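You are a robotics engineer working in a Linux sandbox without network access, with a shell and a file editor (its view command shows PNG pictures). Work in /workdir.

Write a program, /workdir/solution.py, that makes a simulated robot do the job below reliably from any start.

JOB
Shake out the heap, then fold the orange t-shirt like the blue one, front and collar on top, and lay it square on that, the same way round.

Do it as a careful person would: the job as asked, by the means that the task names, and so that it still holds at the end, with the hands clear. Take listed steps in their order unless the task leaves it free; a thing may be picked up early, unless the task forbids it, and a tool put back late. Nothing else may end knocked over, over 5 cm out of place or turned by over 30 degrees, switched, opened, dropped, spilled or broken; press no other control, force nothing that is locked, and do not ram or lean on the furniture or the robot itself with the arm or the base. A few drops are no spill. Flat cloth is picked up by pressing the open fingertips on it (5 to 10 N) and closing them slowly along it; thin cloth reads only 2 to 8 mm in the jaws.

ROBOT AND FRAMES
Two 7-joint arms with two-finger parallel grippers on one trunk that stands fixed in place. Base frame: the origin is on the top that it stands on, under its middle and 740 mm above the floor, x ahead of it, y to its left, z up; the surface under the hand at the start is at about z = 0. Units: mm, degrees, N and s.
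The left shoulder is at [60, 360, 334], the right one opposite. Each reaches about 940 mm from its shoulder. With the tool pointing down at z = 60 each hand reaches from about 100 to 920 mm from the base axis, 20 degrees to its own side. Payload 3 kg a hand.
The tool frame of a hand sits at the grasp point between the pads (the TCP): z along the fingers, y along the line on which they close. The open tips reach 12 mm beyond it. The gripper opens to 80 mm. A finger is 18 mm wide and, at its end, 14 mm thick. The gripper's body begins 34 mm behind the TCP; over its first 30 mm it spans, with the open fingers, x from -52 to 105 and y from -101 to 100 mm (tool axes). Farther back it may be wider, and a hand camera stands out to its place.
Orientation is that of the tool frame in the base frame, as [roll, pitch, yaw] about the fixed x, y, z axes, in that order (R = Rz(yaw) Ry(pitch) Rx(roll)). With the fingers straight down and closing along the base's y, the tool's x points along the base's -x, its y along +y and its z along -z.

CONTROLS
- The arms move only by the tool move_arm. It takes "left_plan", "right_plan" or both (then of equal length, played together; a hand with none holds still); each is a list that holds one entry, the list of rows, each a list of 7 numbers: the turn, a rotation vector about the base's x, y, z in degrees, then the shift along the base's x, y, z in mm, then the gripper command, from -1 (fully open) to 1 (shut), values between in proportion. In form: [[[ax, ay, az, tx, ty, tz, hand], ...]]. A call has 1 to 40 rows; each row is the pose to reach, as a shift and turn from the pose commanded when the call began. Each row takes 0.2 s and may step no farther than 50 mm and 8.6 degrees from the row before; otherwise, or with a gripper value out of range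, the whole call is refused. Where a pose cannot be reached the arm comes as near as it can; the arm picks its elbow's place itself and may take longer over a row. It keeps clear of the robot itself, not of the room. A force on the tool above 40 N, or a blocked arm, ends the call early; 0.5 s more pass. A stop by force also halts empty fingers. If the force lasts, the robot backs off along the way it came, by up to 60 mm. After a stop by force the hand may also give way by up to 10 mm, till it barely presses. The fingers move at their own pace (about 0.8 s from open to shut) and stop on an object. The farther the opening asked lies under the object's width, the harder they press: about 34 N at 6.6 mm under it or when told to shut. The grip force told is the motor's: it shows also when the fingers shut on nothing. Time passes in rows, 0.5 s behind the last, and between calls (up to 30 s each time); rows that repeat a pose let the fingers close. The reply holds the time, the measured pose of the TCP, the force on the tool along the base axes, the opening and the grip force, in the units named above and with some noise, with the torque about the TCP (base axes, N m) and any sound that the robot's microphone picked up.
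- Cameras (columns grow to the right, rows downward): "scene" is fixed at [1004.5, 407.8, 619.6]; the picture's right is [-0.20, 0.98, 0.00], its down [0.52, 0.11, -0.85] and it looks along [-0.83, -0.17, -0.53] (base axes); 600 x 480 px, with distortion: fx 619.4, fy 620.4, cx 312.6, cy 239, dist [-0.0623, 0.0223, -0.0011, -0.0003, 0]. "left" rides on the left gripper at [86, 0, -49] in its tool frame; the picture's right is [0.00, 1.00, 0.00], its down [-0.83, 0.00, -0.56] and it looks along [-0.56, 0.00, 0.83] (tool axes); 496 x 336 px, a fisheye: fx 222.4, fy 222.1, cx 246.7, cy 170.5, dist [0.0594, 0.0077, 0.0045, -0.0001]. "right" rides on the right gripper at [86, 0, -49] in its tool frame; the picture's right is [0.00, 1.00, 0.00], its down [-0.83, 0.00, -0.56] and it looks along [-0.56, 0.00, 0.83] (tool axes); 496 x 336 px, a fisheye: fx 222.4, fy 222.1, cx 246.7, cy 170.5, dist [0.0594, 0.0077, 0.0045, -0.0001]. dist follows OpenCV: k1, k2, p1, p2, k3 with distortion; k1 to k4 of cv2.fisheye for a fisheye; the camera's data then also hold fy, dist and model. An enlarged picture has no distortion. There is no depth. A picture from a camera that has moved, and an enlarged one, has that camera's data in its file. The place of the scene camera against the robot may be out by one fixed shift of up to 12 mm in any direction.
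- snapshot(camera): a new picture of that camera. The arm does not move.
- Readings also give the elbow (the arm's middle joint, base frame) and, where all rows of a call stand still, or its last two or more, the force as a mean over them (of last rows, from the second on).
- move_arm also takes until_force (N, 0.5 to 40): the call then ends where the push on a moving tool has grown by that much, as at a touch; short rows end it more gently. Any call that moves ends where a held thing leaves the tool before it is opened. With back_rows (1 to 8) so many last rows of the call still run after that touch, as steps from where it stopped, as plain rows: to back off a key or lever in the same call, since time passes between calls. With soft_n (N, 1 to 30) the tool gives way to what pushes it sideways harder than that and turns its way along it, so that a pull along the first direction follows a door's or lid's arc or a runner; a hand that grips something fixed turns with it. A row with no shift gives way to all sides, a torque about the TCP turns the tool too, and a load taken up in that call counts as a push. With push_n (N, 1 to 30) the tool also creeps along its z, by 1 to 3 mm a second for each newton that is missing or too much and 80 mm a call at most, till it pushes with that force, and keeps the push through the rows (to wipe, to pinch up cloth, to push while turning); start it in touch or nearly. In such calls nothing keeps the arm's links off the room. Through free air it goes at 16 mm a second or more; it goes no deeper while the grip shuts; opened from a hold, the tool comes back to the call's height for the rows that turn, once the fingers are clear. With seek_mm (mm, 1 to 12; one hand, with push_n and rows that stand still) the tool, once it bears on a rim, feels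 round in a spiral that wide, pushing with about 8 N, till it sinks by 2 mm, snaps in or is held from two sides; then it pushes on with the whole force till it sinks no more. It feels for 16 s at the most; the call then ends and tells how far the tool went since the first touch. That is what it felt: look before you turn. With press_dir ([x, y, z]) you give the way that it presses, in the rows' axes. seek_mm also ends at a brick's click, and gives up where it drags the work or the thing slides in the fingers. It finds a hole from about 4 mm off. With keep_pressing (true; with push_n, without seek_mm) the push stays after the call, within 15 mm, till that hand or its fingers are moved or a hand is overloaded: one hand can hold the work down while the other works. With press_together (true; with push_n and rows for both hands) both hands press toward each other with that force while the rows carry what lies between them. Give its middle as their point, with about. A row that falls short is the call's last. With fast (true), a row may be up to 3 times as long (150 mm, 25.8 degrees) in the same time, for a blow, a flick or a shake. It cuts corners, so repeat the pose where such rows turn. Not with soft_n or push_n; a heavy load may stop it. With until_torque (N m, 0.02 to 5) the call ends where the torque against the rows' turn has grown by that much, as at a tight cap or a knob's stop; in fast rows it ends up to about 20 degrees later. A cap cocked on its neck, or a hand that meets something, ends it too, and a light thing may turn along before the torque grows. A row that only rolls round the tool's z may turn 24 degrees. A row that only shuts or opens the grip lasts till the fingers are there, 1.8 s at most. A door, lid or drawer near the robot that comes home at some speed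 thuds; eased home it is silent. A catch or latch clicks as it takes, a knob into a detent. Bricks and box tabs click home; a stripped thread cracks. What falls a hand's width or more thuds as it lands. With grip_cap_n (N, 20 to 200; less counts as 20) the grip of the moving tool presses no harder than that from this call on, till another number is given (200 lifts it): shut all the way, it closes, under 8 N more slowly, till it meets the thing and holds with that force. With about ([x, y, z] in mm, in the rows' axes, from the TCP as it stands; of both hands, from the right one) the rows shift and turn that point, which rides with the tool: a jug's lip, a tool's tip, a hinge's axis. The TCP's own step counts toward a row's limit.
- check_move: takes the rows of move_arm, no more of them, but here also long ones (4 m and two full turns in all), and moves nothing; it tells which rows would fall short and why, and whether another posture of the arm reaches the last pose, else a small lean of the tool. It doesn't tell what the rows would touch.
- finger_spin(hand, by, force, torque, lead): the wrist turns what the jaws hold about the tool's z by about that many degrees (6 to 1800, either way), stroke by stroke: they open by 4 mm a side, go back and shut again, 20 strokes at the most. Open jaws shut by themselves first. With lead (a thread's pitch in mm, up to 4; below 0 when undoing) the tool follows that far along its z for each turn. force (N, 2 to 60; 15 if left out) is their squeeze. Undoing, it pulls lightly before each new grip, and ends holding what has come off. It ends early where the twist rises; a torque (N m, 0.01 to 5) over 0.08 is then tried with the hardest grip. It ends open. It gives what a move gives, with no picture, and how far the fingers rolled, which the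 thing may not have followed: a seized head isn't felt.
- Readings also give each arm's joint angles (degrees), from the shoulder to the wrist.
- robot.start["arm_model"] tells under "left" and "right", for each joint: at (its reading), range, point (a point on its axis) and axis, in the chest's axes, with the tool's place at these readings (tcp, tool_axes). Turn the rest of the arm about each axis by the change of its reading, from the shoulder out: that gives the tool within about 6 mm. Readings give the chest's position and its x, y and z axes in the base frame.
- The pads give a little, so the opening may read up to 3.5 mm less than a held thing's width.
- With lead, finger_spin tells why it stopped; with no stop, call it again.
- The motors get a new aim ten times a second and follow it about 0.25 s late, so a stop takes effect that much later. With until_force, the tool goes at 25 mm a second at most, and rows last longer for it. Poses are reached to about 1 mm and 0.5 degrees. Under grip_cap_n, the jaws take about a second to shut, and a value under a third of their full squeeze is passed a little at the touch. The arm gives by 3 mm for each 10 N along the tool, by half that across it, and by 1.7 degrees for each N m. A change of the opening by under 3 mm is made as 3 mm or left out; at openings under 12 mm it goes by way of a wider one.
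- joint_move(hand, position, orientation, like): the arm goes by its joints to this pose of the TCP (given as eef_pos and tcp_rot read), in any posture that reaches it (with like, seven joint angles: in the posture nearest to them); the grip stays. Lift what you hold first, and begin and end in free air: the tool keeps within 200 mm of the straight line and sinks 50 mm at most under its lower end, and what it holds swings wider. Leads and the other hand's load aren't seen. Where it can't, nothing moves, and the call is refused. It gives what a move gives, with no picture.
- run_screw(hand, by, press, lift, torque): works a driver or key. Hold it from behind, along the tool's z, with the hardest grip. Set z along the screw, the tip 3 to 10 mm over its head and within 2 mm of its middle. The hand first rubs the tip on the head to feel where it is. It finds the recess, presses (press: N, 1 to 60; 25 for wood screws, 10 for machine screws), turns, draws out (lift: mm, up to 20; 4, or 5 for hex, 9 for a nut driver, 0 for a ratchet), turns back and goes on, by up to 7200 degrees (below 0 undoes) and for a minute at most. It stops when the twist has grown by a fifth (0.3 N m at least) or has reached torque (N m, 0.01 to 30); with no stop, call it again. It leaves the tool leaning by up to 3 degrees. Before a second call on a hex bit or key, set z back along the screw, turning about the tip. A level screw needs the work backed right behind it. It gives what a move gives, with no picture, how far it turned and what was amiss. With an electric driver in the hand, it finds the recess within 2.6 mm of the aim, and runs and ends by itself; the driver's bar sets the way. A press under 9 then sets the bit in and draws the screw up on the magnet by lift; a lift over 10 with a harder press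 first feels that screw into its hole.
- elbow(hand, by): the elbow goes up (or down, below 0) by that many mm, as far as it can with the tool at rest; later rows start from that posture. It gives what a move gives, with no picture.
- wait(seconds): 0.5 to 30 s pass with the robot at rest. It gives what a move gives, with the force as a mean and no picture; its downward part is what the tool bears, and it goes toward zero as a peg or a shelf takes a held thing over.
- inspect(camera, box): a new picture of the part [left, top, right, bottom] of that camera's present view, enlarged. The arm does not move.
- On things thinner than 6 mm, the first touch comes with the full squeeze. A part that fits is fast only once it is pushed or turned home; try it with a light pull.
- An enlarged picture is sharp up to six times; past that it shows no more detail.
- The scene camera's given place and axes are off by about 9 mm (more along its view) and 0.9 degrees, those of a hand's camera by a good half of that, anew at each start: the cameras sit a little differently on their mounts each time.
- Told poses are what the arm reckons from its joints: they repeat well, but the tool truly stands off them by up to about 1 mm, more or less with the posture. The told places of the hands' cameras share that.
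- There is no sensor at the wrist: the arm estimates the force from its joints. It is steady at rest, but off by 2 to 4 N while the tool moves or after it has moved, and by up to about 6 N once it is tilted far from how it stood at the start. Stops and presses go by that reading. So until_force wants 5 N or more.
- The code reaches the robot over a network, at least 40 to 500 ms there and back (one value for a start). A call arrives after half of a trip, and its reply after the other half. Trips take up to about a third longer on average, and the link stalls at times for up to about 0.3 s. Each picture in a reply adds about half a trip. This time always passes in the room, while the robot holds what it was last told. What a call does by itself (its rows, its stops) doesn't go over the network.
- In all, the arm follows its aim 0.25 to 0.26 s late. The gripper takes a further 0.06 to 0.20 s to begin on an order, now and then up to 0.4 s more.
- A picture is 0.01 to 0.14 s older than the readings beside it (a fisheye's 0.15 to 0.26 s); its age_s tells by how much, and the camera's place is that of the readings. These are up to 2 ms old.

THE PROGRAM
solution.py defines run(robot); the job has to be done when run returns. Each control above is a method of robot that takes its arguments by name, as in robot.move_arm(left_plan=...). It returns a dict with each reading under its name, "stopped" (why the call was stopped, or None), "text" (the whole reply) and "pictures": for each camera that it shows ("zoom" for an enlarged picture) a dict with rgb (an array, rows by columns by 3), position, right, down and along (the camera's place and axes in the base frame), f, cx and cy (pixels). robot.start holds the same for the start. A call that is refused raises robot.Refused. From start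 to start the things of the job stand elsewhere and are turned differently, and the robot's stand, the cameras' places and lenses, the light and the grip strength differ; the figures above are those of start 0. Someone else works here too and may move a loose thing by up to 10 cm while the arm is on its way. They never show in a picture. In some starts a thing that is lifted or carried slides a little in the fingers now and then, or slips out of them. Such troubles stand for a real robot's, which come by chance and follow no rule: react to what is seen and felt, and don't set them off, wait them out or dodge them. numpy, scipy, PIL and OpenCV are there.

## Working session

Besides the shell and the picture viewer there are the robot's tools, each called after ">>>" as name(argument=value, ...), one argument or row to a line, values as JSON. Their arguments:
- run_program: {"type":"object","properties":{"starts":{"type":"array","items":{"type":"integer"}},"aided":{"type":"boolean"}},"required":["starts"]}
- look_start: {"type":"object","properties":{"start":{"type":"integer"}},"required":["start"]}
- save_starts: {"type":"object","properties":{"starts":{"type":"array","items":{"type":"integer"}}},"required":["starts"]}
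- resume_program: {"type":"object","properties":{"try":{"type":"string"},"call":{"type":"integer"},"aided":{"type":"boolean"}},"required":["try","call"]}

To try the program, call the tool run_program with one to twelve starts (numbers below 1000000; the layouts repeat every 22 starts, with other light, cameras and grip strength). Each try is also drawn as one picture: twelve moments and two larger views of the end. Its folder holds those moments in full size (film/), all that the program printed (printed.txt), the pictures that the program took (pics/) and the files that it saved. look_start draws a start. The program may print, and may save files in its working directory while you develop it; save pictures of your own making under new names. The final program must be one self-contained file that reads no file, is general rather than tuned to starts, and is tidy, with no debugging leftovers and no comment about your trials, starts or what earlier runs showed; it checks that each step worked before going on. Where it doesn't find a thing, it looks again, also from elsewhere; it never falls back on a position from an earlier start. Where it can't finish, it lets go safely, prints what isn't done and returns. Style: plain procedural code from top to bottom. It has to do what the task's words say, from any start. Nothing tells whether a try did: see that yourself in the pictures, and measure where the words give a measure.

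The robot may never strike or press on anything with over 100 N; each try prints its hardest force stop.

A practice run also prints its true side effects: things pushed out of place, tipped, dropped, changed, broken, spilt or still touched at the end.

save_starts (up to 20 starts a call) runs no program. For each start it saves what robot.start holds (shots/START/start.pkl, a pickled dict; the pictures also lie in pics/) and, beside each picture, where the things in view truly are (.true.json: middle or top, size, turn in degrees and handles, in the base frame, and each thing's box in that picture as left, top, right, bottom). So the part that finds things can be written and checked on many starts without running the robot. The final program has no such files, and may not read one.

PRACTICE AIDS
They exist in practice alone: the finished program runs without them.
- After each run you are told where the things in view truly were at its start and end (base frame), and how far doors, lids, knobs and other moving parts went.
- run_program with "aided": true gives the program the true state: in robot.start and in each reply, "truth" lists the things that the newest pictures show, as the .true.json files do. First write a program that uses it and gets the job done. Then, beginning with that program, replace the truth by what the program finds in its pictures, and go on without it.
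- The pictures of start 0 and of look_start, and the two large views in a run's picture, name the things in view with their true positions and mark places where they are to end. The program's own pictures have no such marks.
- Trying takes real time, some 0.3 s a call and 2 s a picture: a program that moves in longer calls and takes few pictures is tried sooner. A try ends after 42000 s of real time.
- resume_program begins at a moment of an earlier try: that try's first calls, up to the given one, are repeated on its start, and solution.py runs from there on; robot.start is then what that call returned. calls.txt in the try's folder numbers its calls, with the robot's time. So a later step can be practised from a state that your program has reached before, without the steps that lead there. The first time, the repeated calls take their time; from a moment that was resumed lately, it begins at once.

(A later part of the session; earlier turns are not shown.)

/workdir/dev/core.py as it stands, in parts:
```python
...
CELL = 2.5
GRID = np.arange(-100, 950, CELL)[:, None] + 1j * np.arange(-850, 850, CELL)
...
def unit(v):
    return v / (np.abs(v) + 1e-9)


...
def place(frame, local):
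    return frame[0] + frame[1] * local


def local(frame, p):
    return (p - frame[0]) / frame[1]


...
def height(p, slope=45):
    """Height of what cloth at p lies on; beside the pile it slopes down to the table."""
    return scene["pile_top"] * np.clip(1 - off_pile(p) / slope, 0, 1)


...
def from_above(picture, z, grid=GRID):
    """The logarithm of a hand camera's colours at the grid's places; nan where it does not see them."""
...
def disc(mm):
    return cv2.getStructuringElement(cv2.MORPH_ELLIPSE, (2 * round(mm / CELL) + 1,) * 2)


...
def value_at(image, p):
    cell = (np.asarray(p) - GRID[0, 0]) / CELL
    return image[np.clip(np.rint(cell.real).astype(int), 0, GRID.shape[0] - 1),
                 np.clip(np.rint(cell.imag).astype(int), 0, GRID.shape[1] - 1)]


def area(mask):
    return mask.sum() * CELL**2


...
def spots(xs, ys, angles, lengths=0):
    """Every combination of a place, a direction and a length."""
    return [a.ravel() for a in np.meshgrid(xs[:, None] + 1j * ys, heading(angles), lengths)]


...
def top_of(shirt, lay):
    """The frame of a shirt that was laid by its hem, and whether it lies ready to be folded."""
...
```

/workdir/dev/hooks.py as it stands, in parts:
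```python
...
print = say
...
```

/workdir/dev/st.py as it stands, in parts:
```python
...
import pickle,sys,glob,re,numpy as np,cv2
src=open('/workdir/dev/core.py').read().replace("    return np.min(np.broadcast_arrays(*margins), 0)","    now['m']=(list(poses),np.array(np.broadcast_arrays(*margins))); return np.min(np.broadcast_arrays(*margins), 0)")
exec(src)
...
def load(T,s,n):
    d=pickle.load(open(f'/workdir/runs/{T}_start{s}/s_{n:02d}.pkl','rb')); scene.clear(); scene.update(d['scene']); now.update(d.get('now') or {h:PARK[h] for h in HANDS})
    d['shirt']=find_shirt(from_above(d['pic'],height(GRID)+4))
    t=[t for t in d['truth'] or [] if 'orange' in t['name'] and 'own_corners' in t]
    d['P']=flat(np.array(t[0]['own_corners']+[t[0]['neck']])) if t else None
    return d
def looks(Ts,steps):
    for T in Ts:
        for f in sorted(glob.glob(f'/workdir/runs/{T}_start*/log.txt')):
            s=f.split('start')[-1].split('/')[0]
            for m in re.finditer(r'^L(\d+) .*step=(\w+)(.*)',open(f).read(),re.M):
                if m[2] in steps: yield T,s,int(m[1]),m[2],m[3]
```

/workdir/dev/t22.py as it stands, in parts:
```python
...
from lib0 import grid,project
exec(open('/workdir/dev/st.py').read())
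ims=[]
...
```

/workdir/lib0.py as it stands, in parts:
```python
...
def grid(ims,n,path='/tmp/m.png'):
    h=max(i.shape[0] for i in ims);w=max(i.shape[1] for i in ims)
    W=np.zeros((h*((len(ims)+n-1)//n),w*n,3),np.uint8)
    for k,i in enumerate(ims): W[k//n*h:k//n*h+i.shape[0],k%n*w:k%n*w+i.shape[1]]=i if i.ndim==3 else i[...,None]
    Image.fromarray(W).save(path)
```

View /tmp/m.png

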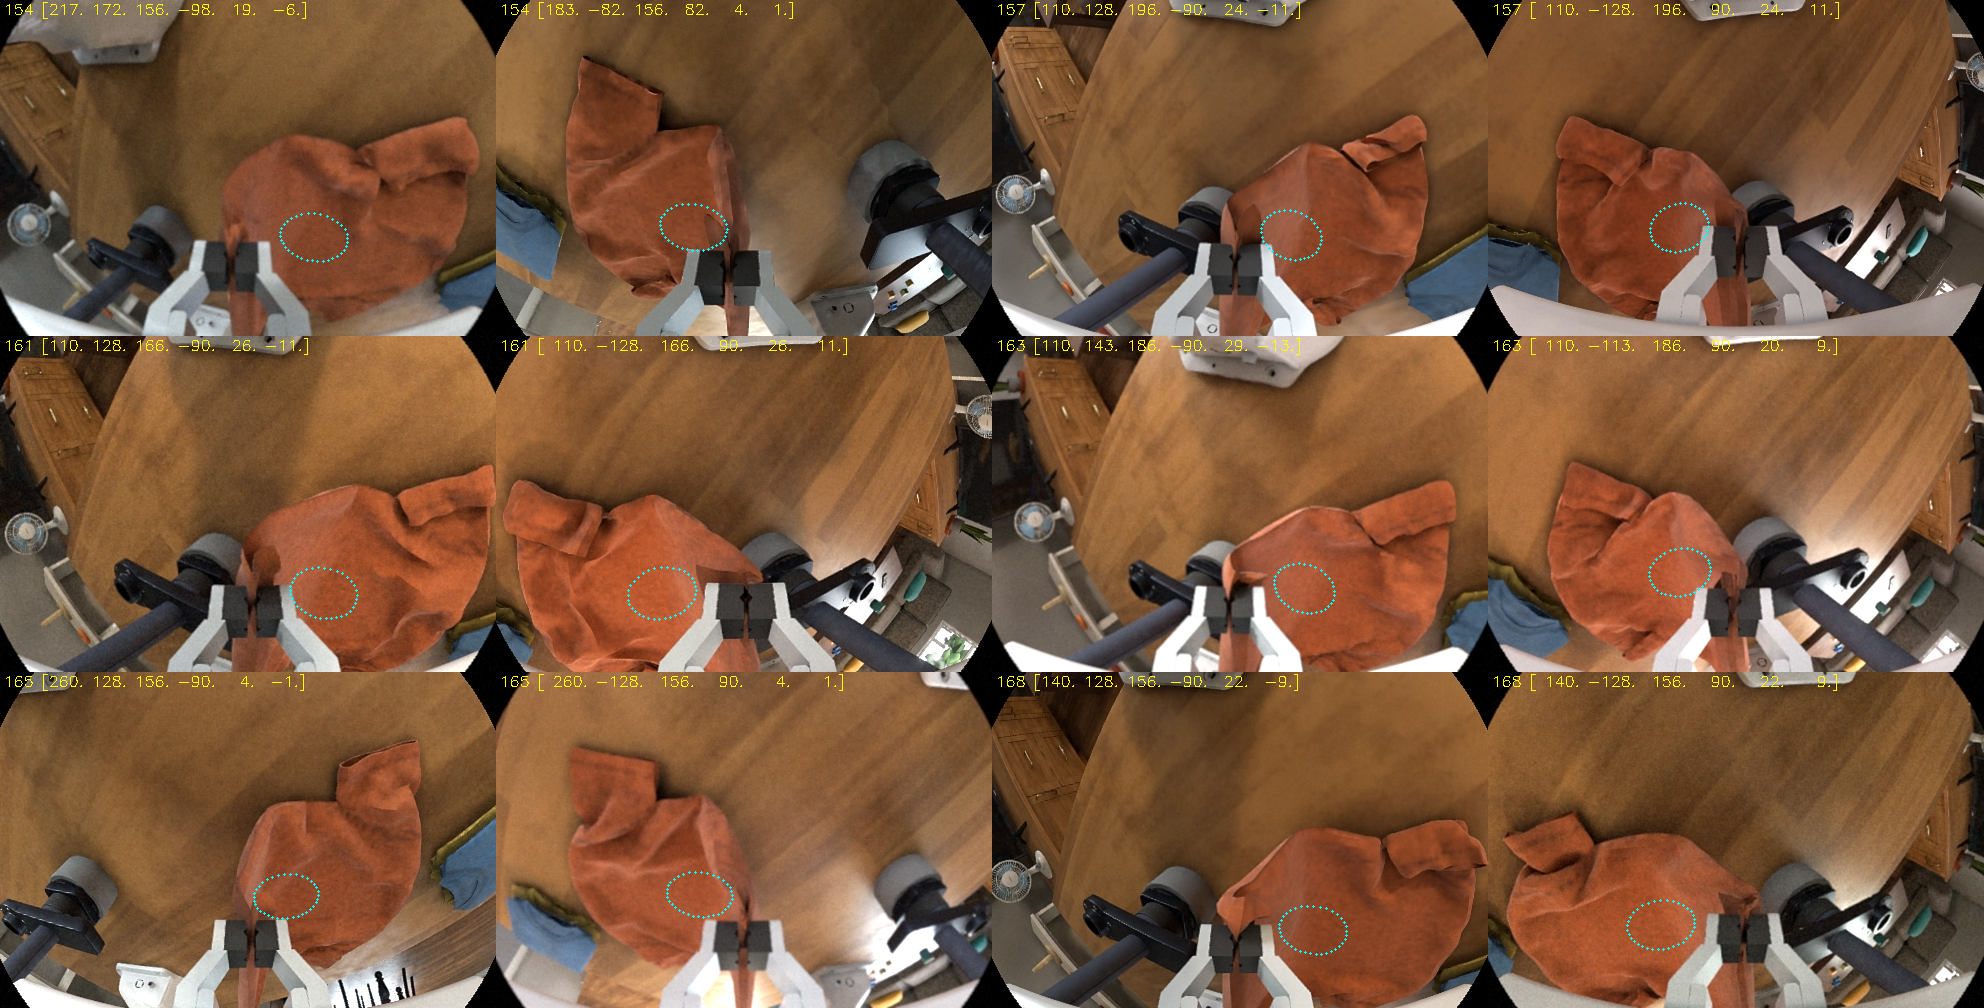

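```bash
cd /workdir && cat > dev/t23.py <<'E'
import sys; sys.path.insert(0,'/workdir')
from lib0 import grid
exec(open('/workdir/dev/st.py').read())
D=[];ims=[]
for T,s,n,st,_ in looks(['032','034','035','038'],['hem']):
    d=load(T,s,n)
    if d['P'] is None or not d['shirt'] or not d['shirt']['whole']: continue
    lay=d['last']; sh=d['shirt']; fr,ok=top_of(sh,lay); P=local(fr,d['P']); Q=local(lay,d['P'])
    print(T,s,n,'L',int(s)%22,ok,'fit: neck',np.round(P[4]),'hem mid',np.round(P[:2].mean()),'slv mid',np.round(P[2:4].mean()),'| lay: neck',np.round(Q[4]),'hem',np.round(Q[:2].mean()),'turn',round(np.angle(fr[1]/lay[1],deg=True)))
    g=place(lay,-420-260j+2*(np.arange(250)[:,None]+1j*np.arange(260)))
    im=np.clip(np.exp(np.nan_to_num(from_above(d['pic'],height(g)+4,g)))*1.4,0,255).astype('u1')
    px=lambda p:(lambda q:(int(q.imag),int(q.real)))((local(lay,p)+420+260j)/2)
    for t in range(-370,1,8): cv2.circle(im,px(place(fr,t)),0,(0,255,255))
    for p in d['P']: cv2.circle(im,px(p),2,(255,255,255),-1)
    ims.append(cv2.putText(im[::-1,::-1].copy(),f'{T} {s} {n}',(3,14),0,.5,(255,255,0),1))
    D.append((T,s,n))
grid(ims,7)
E
python3 dev/t23.py
```

```text
032 296 5 L 10 True fit: neck (-15+3j) hem mid (-319-1j) slv mid (-74+19j) | lay: neck (-14+4j) hem (-318+2j) turn 0
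032 296 14 L 10 False fit: neck (-8-1j) hem mid (-295-10j) slv mid (-98-47j) | lay: neck (-41+49j) hem (-324+1j) turn 8
032 66 10 L 0 True fit: neck (-8+1j) hem mid (-268-18j) slv mid (-73-36j) | lay: neck (-29+73j) hem (-281+7j) turn 10
032 67 10 L 1 True fit: neck (-10+1j) hem mid (-323-7j) slv mid (-78+44j) | lay: neck (-4+9j) hem (-317-5j) turn 1
032 68 9 L 2 False fit: neck (-51+59j) hem mid (-141+278j) slv mid (-177+78j) | lay: neck (-211-65j) hem (-238+170j) turn -16
032 69 14 L 3 False fit: neck (-32-11j) hem mid (-180+12j) slv mid (-77-30j) | lay: neck (-7-11j) hem (-156+12j) turn 0
032 69 18 L 3 True fit: neck (-14+40j) hem mid (-174-9j) slv mid (-54+6j) | lay: neck (11+9j) hem (-155-6j) turn -12
032 71 16 L 5 False fit: neck (-6-5j) hem mid (-294+14j) slv mid (-78-4j) | lay: neck (14-28j) hem (-272+0j) turn -2
032 72 10 L 6 True fit: neck (-10+6j) hem mid (-289-3j) slv mid (-74-9j) | lay: neck -5j hem (-278-7j) turn -2
032 73 5 L 7 False fit: neck (-1-32j) hem mid (-218-13j) slv mid (-83-38j) | lay: neck (24+35j) hem (-194+16j) turn 10
032 73 9 L 7 True fit: neck (-20-13j) hem mid (-205+1j) slv mid (-74-34j) | lay: neck (-2+2j) hem (-187+10j) turn 2
032 80 14 L 14 True fit: neck (2+2j) hem mid (-253-0j) slv mid (-37-12j) | lay: neck (10+13j) hem (-244-5j) turn 4
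032 85 13 L 19 True fit: neck (-6-4j) hem mid (-299-5j) slv mid (-69-28j) | lay: neck 16j hem (-293-1j) turn 3
034 100 9 L 12 True fit: neck (-3+12j) hem mid (-193-3j) slv mid (-59+16j) | lay: neck (16+12j) hem (-174+6j) turn -3
034 102 5 L 14 True fit: neck (-8+20j) hem mid (-281-8j) slv mid (-61+43j) | lay: neck (23+9j) hem (-252+4j) turn -5
034 107 5 L 19 True fit: neck (-5+2j) hem mid (-297-2j) slv mid (-61-2j) | lay: neck (6+15j) hem (-286+6j) turn 1
034 318 5 L 10 True fit: neck (-6+7j) hem mid (-310-5j) slv mid (-77-3j) | lay: neck (-9+7j) hem (-313-2j) turn 0
034 318 13 L 10 True fit: neck (1+7j) hem mid (-302-7j) slv mid (-74+8j) | lay: neck (-23-17j) hem (-326-8j) turn -5
034 88 5 L 0 True fit: neck (-3+8j) hem mid (-313-14j) slv mid (-78-36j) | lay: neck (14+21j) hem (-294-15j) turn 3
034 89 9 L 1 True fit: neck (-5+2j) hem mid (-316-10j) slv mid (-82-0j) | lay: neck (-12-3j) hem (-323-15j) turn 0
034 90 5 L 2 True fit: neck (-6+3j) hem mid (-324+0j) slv mid (-84+8j) | lay: neck (-5-3j) hem (-324+1j) turn -1
034 91 6 L 3 True fit: neck (-45+35j) hem mid (-187+7j) slv mid (-67+22j) | lay: neck (2+2j) hem (-143+6j) turn -13
034 92 5 L 4 True fit: neck (-1-3j) hem mid (-324-3j) slv mid (-80-8j) | lay: neck (6+16j) hem (-316-7j) turn 4
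034 93 5 L 5 True fit: neck (-7+9j) hem mid (-291-7j) slv mid (-69-23j) | lay: neck (19+17j) hem (-266+10j) turn -2
034 95 5 L 7 True fit: neck (-2+14j) hem mid (-207-11j) slv mid (-52+15j) | lay: neck (18+12j) hem (-186-12j) turn 0
034 97 5 L 9 True fit: neck (-32+15j) hem mid (-220+10j) slv mid (-63-20j) | lay: neck (-1+3j) hem (-189+16j) turn -6
035 132 7 L 0 True fit: neck (-6+7j) hem mid (-307-14j) slv mid (-77+36j) | lay: neck (16+11j) hem (-284-21j) turn 2
035 133 5 L 1 True fit: neck (-3-2j) hem mid (-314+3j) slv mid (-85-4j) | lay: neck (-8+2j) hem (-320-3j) turn 2
035 135 5 L 3 True fit: neck (-5-1j) hem mid (-158-5j) slv mid (-54-1j) | lay: neck (14+1j) hem (-140-2j) turn 0
035 136 5 L 4 True fit: neck (-5+1j) hem mid (-321-6j) slv mid (-68-6j) | lay: neck (-5-3j) hem (-320-2j) turn -1
035 137 5 L 5 True fit: neck (-4-3j) hem mid (-274-8j) slv mid (-62-27j) | lay: neck (16+22j) hem (-253-5j) turn 5
035 139 5 L 7 True fit: neck (-18-2j) hem mid (-198-4j) slv mid (-52+12j) | lay: neck (10+8j) hem (-170+5j) turn 0
035 141 5 L 9 True fit: neck (-6-1j) hem mid (-202-5j) slv mid (-67-8j) | lay: neck (19+3j) hem (-176-5j) turn 1
035 144 7 L 12 True fit: neck (1-10j) hem mid (-193-12j) slv mid (-86-15j) | lay: neck (18+30j) hem (-173-2j) turn 9
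035 146 7 L 14 True fit: neck (-2+13j) hem mid (-237-27j) slv mid (-96-12j) | lay: neck (-3+63j) hem (-232-5j) turn 7
035 151 7 L 19 True fit: neck (-4+15j) hem mid (-286+2j) slv mid (-57+8j) | lay: neck (21+0j) hem (-261+9j) turn -4
035 340 5 L 10 True fit: neck (-7+2j) hem mid (-321-2j) slv mid (-91+0j) | lay: neck (-4-10j) hem (-318+2j) turn -3
038 177 17 L 1 True fit: neck (-3+7j) hem mid (-313-2j) slv mid (-89+4j) | lay: neck (-17-12j) hem (-327+7j) turn -5
038 179 10 L 3 True fit: neck (-35+19j) hem mid (-120+11j) slv mid (-64+23j) | lay: neck (-34-1j) hem (-120+4j) turn -9
038 180 15 L 4 False fit: neck (-10-1j) hem mid (-322+2j) slv mid (-83-4j) | lay: neck (-17-7j) hem (-329-2j) turn 0
038 183 5 L 7 True fit: neck (-16-25j) hem mid (-207-9j) slv mid (-70-6j) | lay: neck (9-6j) hem (-182-13j) turn 7
038 183 15 L 7 True fit: neck (-3-14j) hem mid (-174+14j) slv mid (-68+1j) | lay: neck (-11-6j) hem (-182+22j) turn 0
038 185 16 L 9 True fit: neck (-12+18j) hem mid (-135+20j) slv mid (-69-3j) | lay: neck (2-2j) hem (-120+10j) turn -5
038 187 10 L 11 True fit: neck (-6+6j) hem mid (-336-14j) slv mid (-92+16j) | lay: neck (-10-18j) hem (-340-10j) turn -5
038 190 10 L 14 True fit: neck (-14+9j) hem mid (-284-15j) slv mid (-65+17j) | lay: neck (13+9j) hem (-257-14j) turn 0
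038 195 7 L 19 False fit: neck (4-13j) hem mid (-303-20j) slv mid (-93-32j) | lay: neck (1+37j) hem (-299-21j) turn 10
038 195 11 L 19 True fit: neck (-4+12j) hem mid (-306-20j) slv mid (-86+4j) | lay: neck (5+16j) hem (-297-18j) turn 0
038 206 8 L 8 False fit: neck (-281+283j) hem mid (-109+6j) slv mid (-108+248j) | lay: neck (-347+143j) hem (-204-150j) turn -6
038 206 12 L 8 False fit: neck (-12+4j) hem mid (-330-5j) slv mid (-76-13j) | lay: neck (-20-9j) hem (-338-5j) turn -2
038 213 10 L 15 False fit: neck (-11-31j) hem mid (-225+3j) slv mid (-58-16j) | lay: neck (17-3j) hem (-200+4j) turn 7
```

View /tmp/m.png

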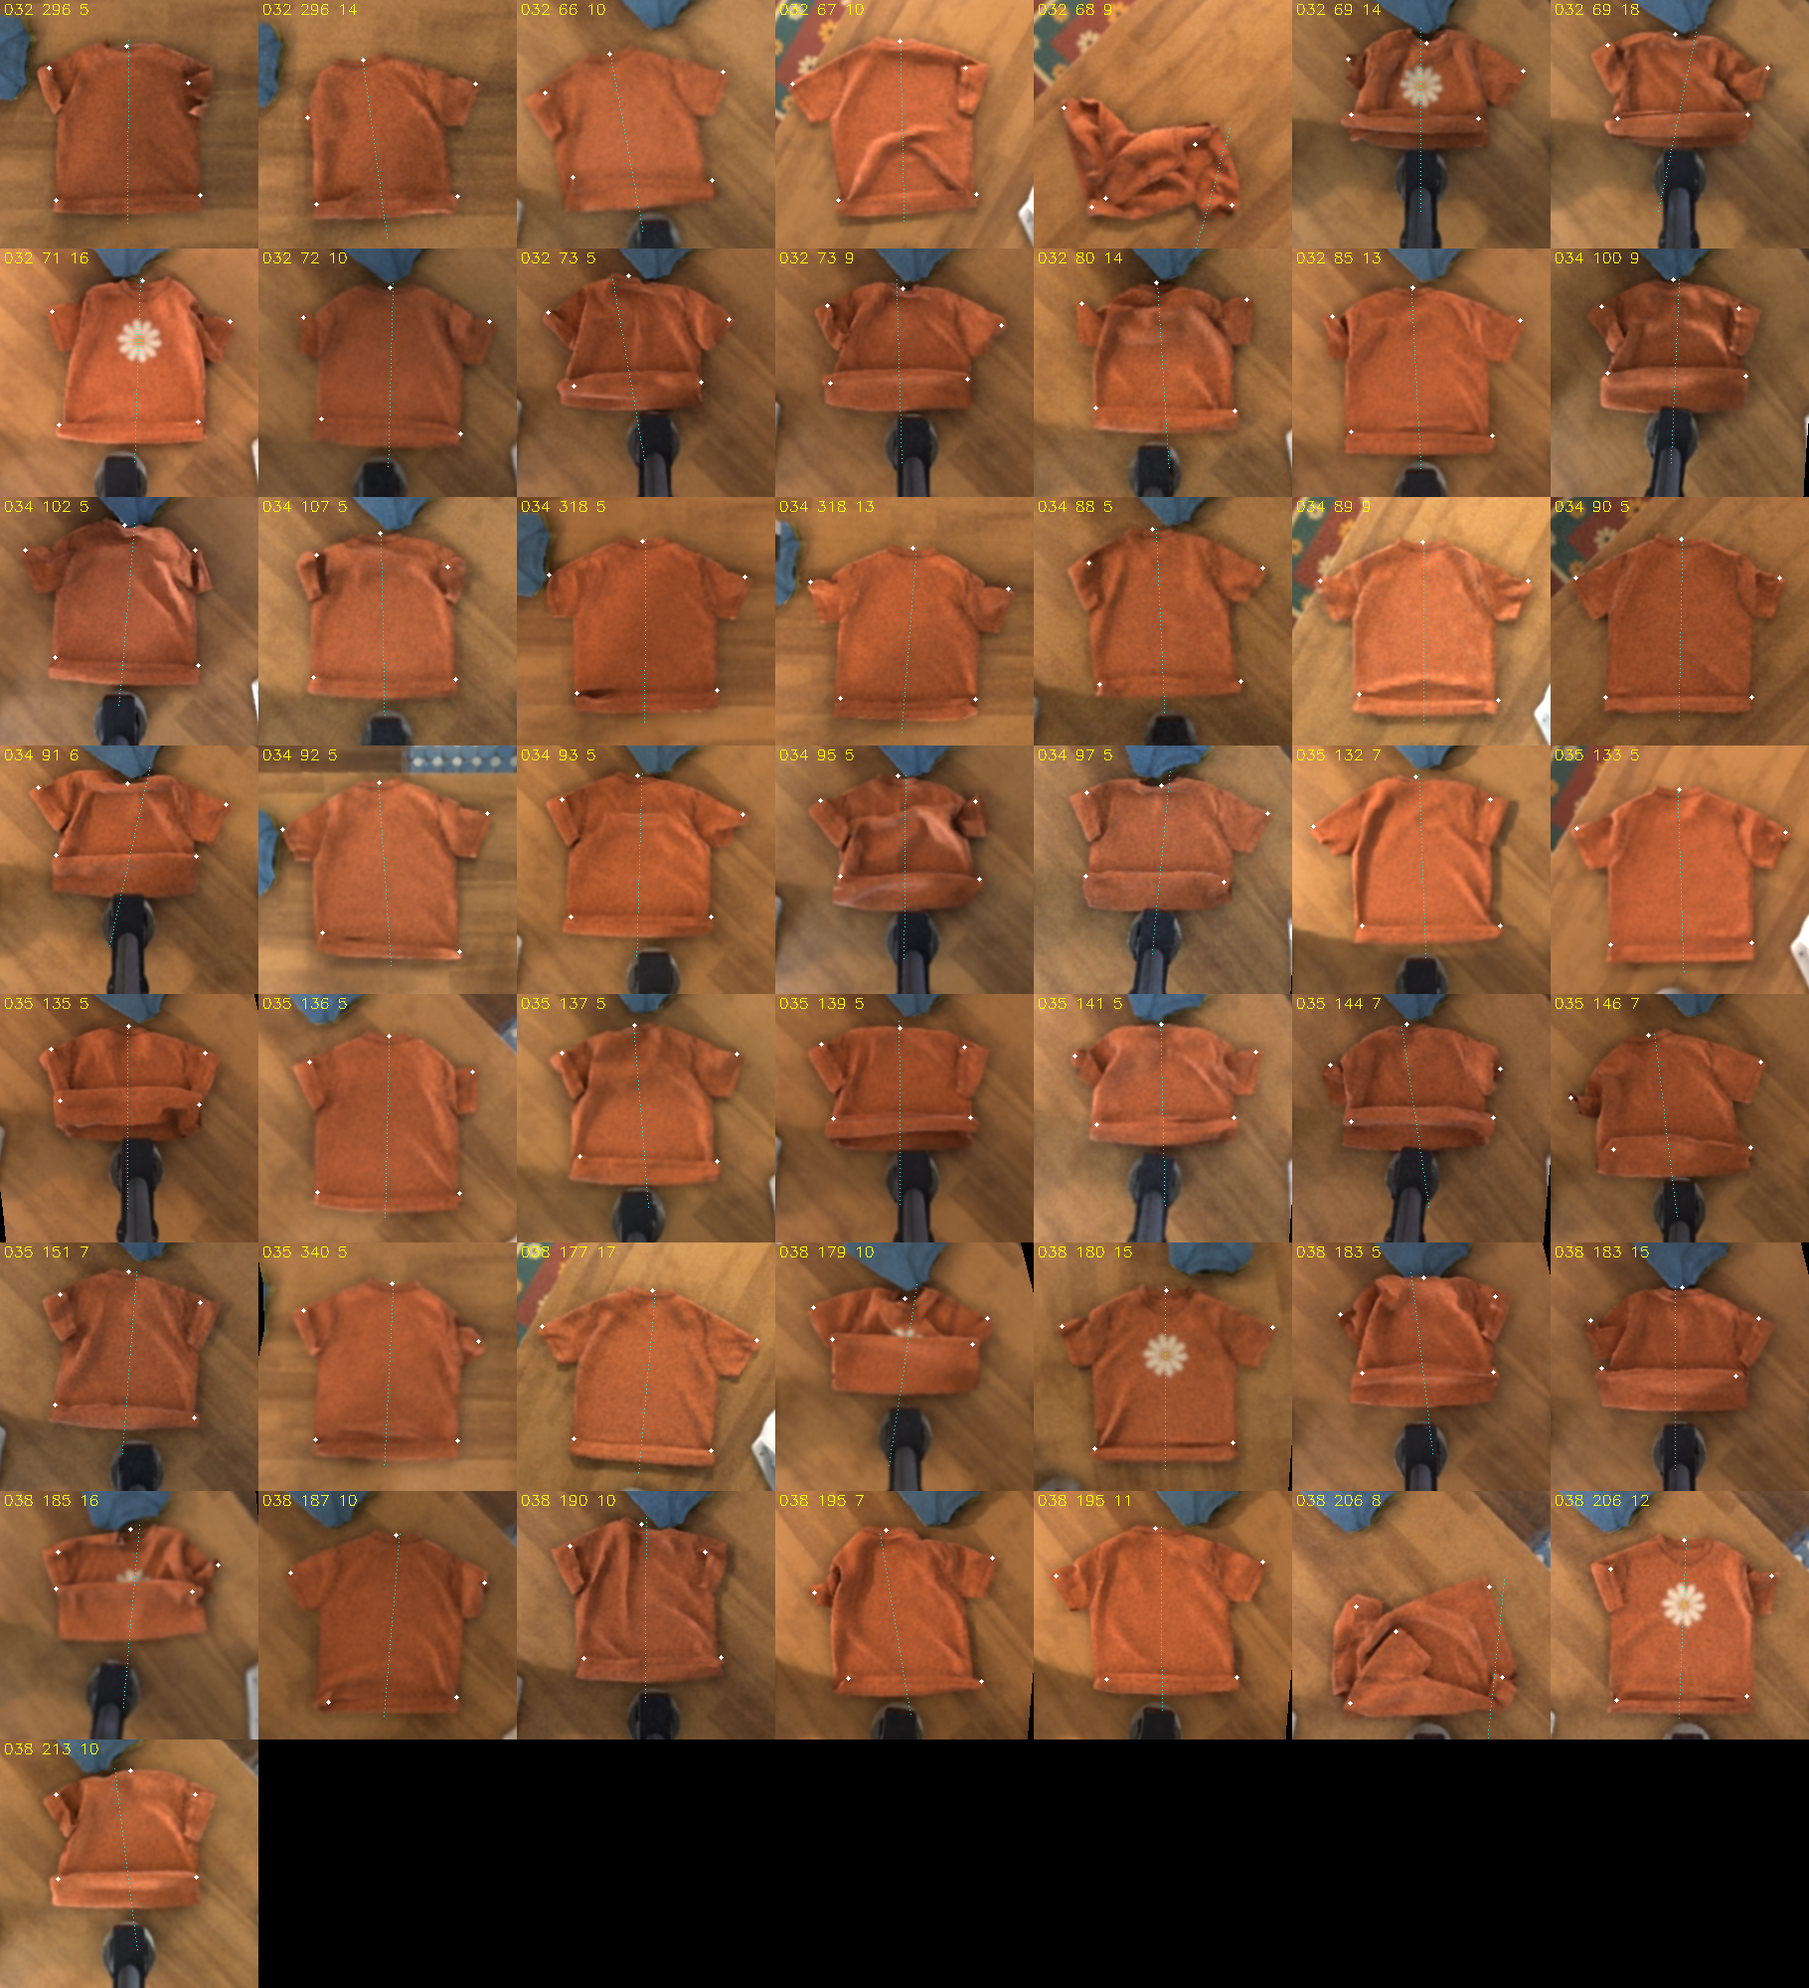

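```bash
cd /workdir && cat > dev/t24.py <<'E'
import sys,os; sys.path.insert(0,'/workdir')
exec(open('/workdir/dev/st.py').read())
if not os.path.exists('/tmp/hems.pkl'):
    D=[]
    for T,s,n,st,_ in looks(['029','032','034','035','038'],['hem']):
        d=load(T,s,n)
        if d['P'] is None or not d['shirt'] or not d['shirt']['whole'] or area(d['shirt']['mask'])<60000 or abs(local(d['last'],d['P'][4]))>90: continue
        D.append((T,s,n,d['shirt'],d['last'],d['P']))
    pickle.dump(D,open('/tmp/hems.pkl','wb'))
D=pickle.load(open('/tmp/hems.pkl','rb'))
def A(sh,lay): return top_of(sh,lay)[0]
def cap(k):
    def f(sh,lay):
        q=local(lay,GRID[sh['mask']]); low=q.real.min()
        hem=q[(q.real>low+10)&(q.real<low+80)]; hem=hem.real.mean()+1j*(np.percentile(hem.imag,2)+np.percentile(hem.imag,98))/2
        d=1
        for _ in range(4):
            r=(q-hem)/d; top=r[r.real>r.real.max()-k]; d=d*unit(top.mean())
        return place(lay,hem+d*r.real.max()),lay[1]*d
    return f
def sym(w):
    def f(sh,lay):
        P,N=sh['edge']; best=None; q0=local(lay,P); c=place(lay,-170)
        wt=np.where((q0.real>-200)&(q0.real<-55)&(abs(q0.imag)>140),w,1)*((N/lay[1]).real>-0.7)
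        dist=cv2.distanceTransform((~(sh['mask']^(cv2.erode(sh['mask'].astype('u1'),disc(2.5))>0))).astype('u1'),cv2.DIST_L2,3)*CELL
        o,d,_=spots(np.array([0.]),np.arange(-40,41,1.5),np.arange(-14,15,1)); o=place(lay,o-170); d=d*lay[1]
        m=o[:,None]+d[:,None]*np.conj((P-o[:,None])/d[:,None])
        sc=(np.exp(-(value_at(dist,m)/12)**2)*wt).sum(1); k=sc.argmax()
        r=(P-o[k])/d[k]; return o[k]+d[k]*r.real.max(),d[k]
    return f
def cen(sh,lay):
    q=local(lay,GRID[sh['mask']]); low=q.real.min()
    hem=q[(q.real>low+10)&(q.real<low+80)]; hem=hem.real.mean()+1j*(np.percentile(hem.imag,2)+np.percentile(hem.imag,98))/2
    d=1
    for _ in range(4):
        r=(q-hem)/d; top=r[(r.real>r.real.max()-60)&(abs(r.imag)<130)]; d=d*unit(top.mean())
    return place(lay,hem+d*r.real.max()),lay[1]*d
for name,f in [('A',A),('lay',lambda s,l:l),('cap15',cap(15)),('cap25',cap(25)),('cap40',cap(40)),('sym0',sym(0)),('sym.3',sym(.3)),('cen',cen)]:
    E=np.array([[local(fr,P[4]).imag,local(fr,P[:2].mean()).imag,local(fr,P[4]).real,local(lay,P[:2].mean()).real<-240] for T,s,n,sh,lay,P in D for fr in [f(sh,lay)]])
    for sel in (1,0):
        e=E[E[:,3]==sel]; print(name,'long' if sel else 'short',len(e),'mean',e[:,:3].mean(0).round(1),'sd',e[:,:3].std(0).round(1),'max',abs(e[:,:3]-e[:,:3].mean(0)).max(0).round())
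E
python3 dev/t24.py
```

```text
A long 41 mean [ 4.  -6.8 -5.7] sd [6.8 8.8 4.6] max [18. 21. 10.]
A short 19 mean [  1.5  -1.5 -13.9] sd [19.9 11.2 12.9] max [39. 26. 31.]
lay long 41 mean [ 8.  -3.1 -2.1] sd [21.9  9.  14.4] max [65. 22. 39.]
lay short 19 mean [8.5 3.2 6.3] sd [17.   9.6 13.6] max [55. 19. 40.]
cap15 long 41 mean [-12.9  -3.8 -11.4] sd [30.6  6.5  5.7] max [75. 17. 16.]
cap15 short 19 mean [-47.4  -9.  -43.3] sd [70.8 18.6 37.9] max [152.  50.  96.]
cap25 long 41 mean [-10.7  -3.8 -10.1] sd [24.4  6.7  5.5] max [71. 17. 18.]
cap25 short 19 mean [-35.5  -7.7 -36.8] sd [65.8 17.9 37. ] max [134.  49.  99.]
cap40 long 41 mean [ -9.3  -3.8 -10.1] sd [26.7  6.7  5.2] max [79. 17. 20.]
cap40 short 19 mean [-16.9  -5.7 -30.8] sd [63.4 15.7 35.5] max [105.  40.  98.]
sym0 long 41 mean [ 2.5 -5.1 -8.8] sd [7.5 7.6 3.9] max [23. 18.  9.]
sym0 short 19 mean [-2.1 -4.2 -9.8] sd [14.  12.9  9.4] max [29. 30. 21.]
sym.3 long 41 mean [ 3.3 -5.2 -8.7] sd [8.1 7.6 3.9] max [22. 19.  8.]
sym.3 short 19 mean [ 1.5 -2.4 -9.8] sd [11.5 12.2  9.5] max [29. 28. 21.]
cen long 41 mean [-5.2 -3.9 -9.4] sd [20.5  6.8  4.6] max [48. 17. 14.]
cen short 19 mean [ -9.   -4.3 -17.1] sd [36.6 12.1 19.7] max [70. 30. 50.]
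```

```bash
cd /workdir && python3 fold.py 038 187,195,183 380 && grep -E "folded|true|shape|hang|release" runs/038_start187/log.txt runs/038_start195/log.txt | cut -c1-330
```

```text
runs/038_start187/log.txt:   release t=247 c=107 l[381, -38, 30, -5, 0, 0] op 1.8
runs/038_start187/log.txt:   release t=263 c=114 r[380, -54, 30, 175, 0, 0] op 2.5
runs/038_start187/log.txt:   release t=286 c=124 l[176, -7, 30, -185, 11, -5] op 2.5
runs/038_start187/log.txt:   hang [[[15, -21, 99], [52, -27, 92], [25, -82, 341], [23, 54, 355], [-30, 0, 437], [8, -7, 285]]]
runs/038_start187/log.txt:   release t=322 c=142 l[518, 106, 81, -39, -12, 9] op 2.9 r[636, 12, 81, 141, 12, -9] op 2.5
runs/038_start187/log.txt:L13 t=332 c=149 real=2268 step=folded mid (604,95) area 31 print 4288 whole True held []
runs/038_start187/log.txt:   folded ('(-2,1)@-1', 3) size 205 171
runs/038_start187/log.txt:   true [[[66, -9, 53], [78, -29, 51], [12, -58, 58], [20, 67, 51], [92, -3, 65], [-5, 0, 57]]] [([605.0, 92.0, 30.0], 141.0)] (604,93)@-129
runs/038_start187/log.txt:   shape [([[-88, 73, 61], [-92, -74, 47], [84, -81, 55], [80, 76, 56]], 92.0, 0.24)]
runs/038_start187/log.txt:The orange t-shirt lies folded on the blue one.
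runs/038_start195/log.txt:   release t=319 c=123 l[306, 37, 30, -172, 0, 0] op 1.9
runs/038_start195/log.txt:   release t=339 c=130 r[320, 22, 30, 8, 0, 0] op 1.9
runs/038_start195/log.txt:   release t=370 c=141 r[176, 38, 30, 8, 13, 5] op 4.1
runs/038_start195/log.txt:   release t=388 c=147 r[138, -16, 30, 188, 20, 9] op 2.4
runs/038_start195/log.txt:   hang [[[21, 7, 113], [27, -72, 83], [17, -4, 323], [34, 28, 381], [-26, -23, 426], [9, -3, 288]]]
runs/038_start195/log.txt:   release t=432 c=165 l[440, 10, 82, -41, -11, 10] op 3.6 r[556, -92, 82, 139, 11, -10] op 4.3
runs/038_start195/log.txt:L14 t=442 c=172 real=2978 step=folded mid (524,-2) area 38 print 3944 whole True held []
runs/038_start195/log.txt:   folded None size 217 206
runs/038_start195/log.txt:   true [[[66, 6, 50], [69, -86, 46], [-20, -16, 54], [50, 20, 51], [101, -20, 43], [-5, -3, 55]]] [([527.0, -8.0, 30.0], 139.0)] (527,-8)@-131
runs/038_start195/log.txt:   shape [([[-88, 83, 57], [-94, -95, 61], [72, -93, 40], [93, 74, 53]], 83.0, 0.3)]
```

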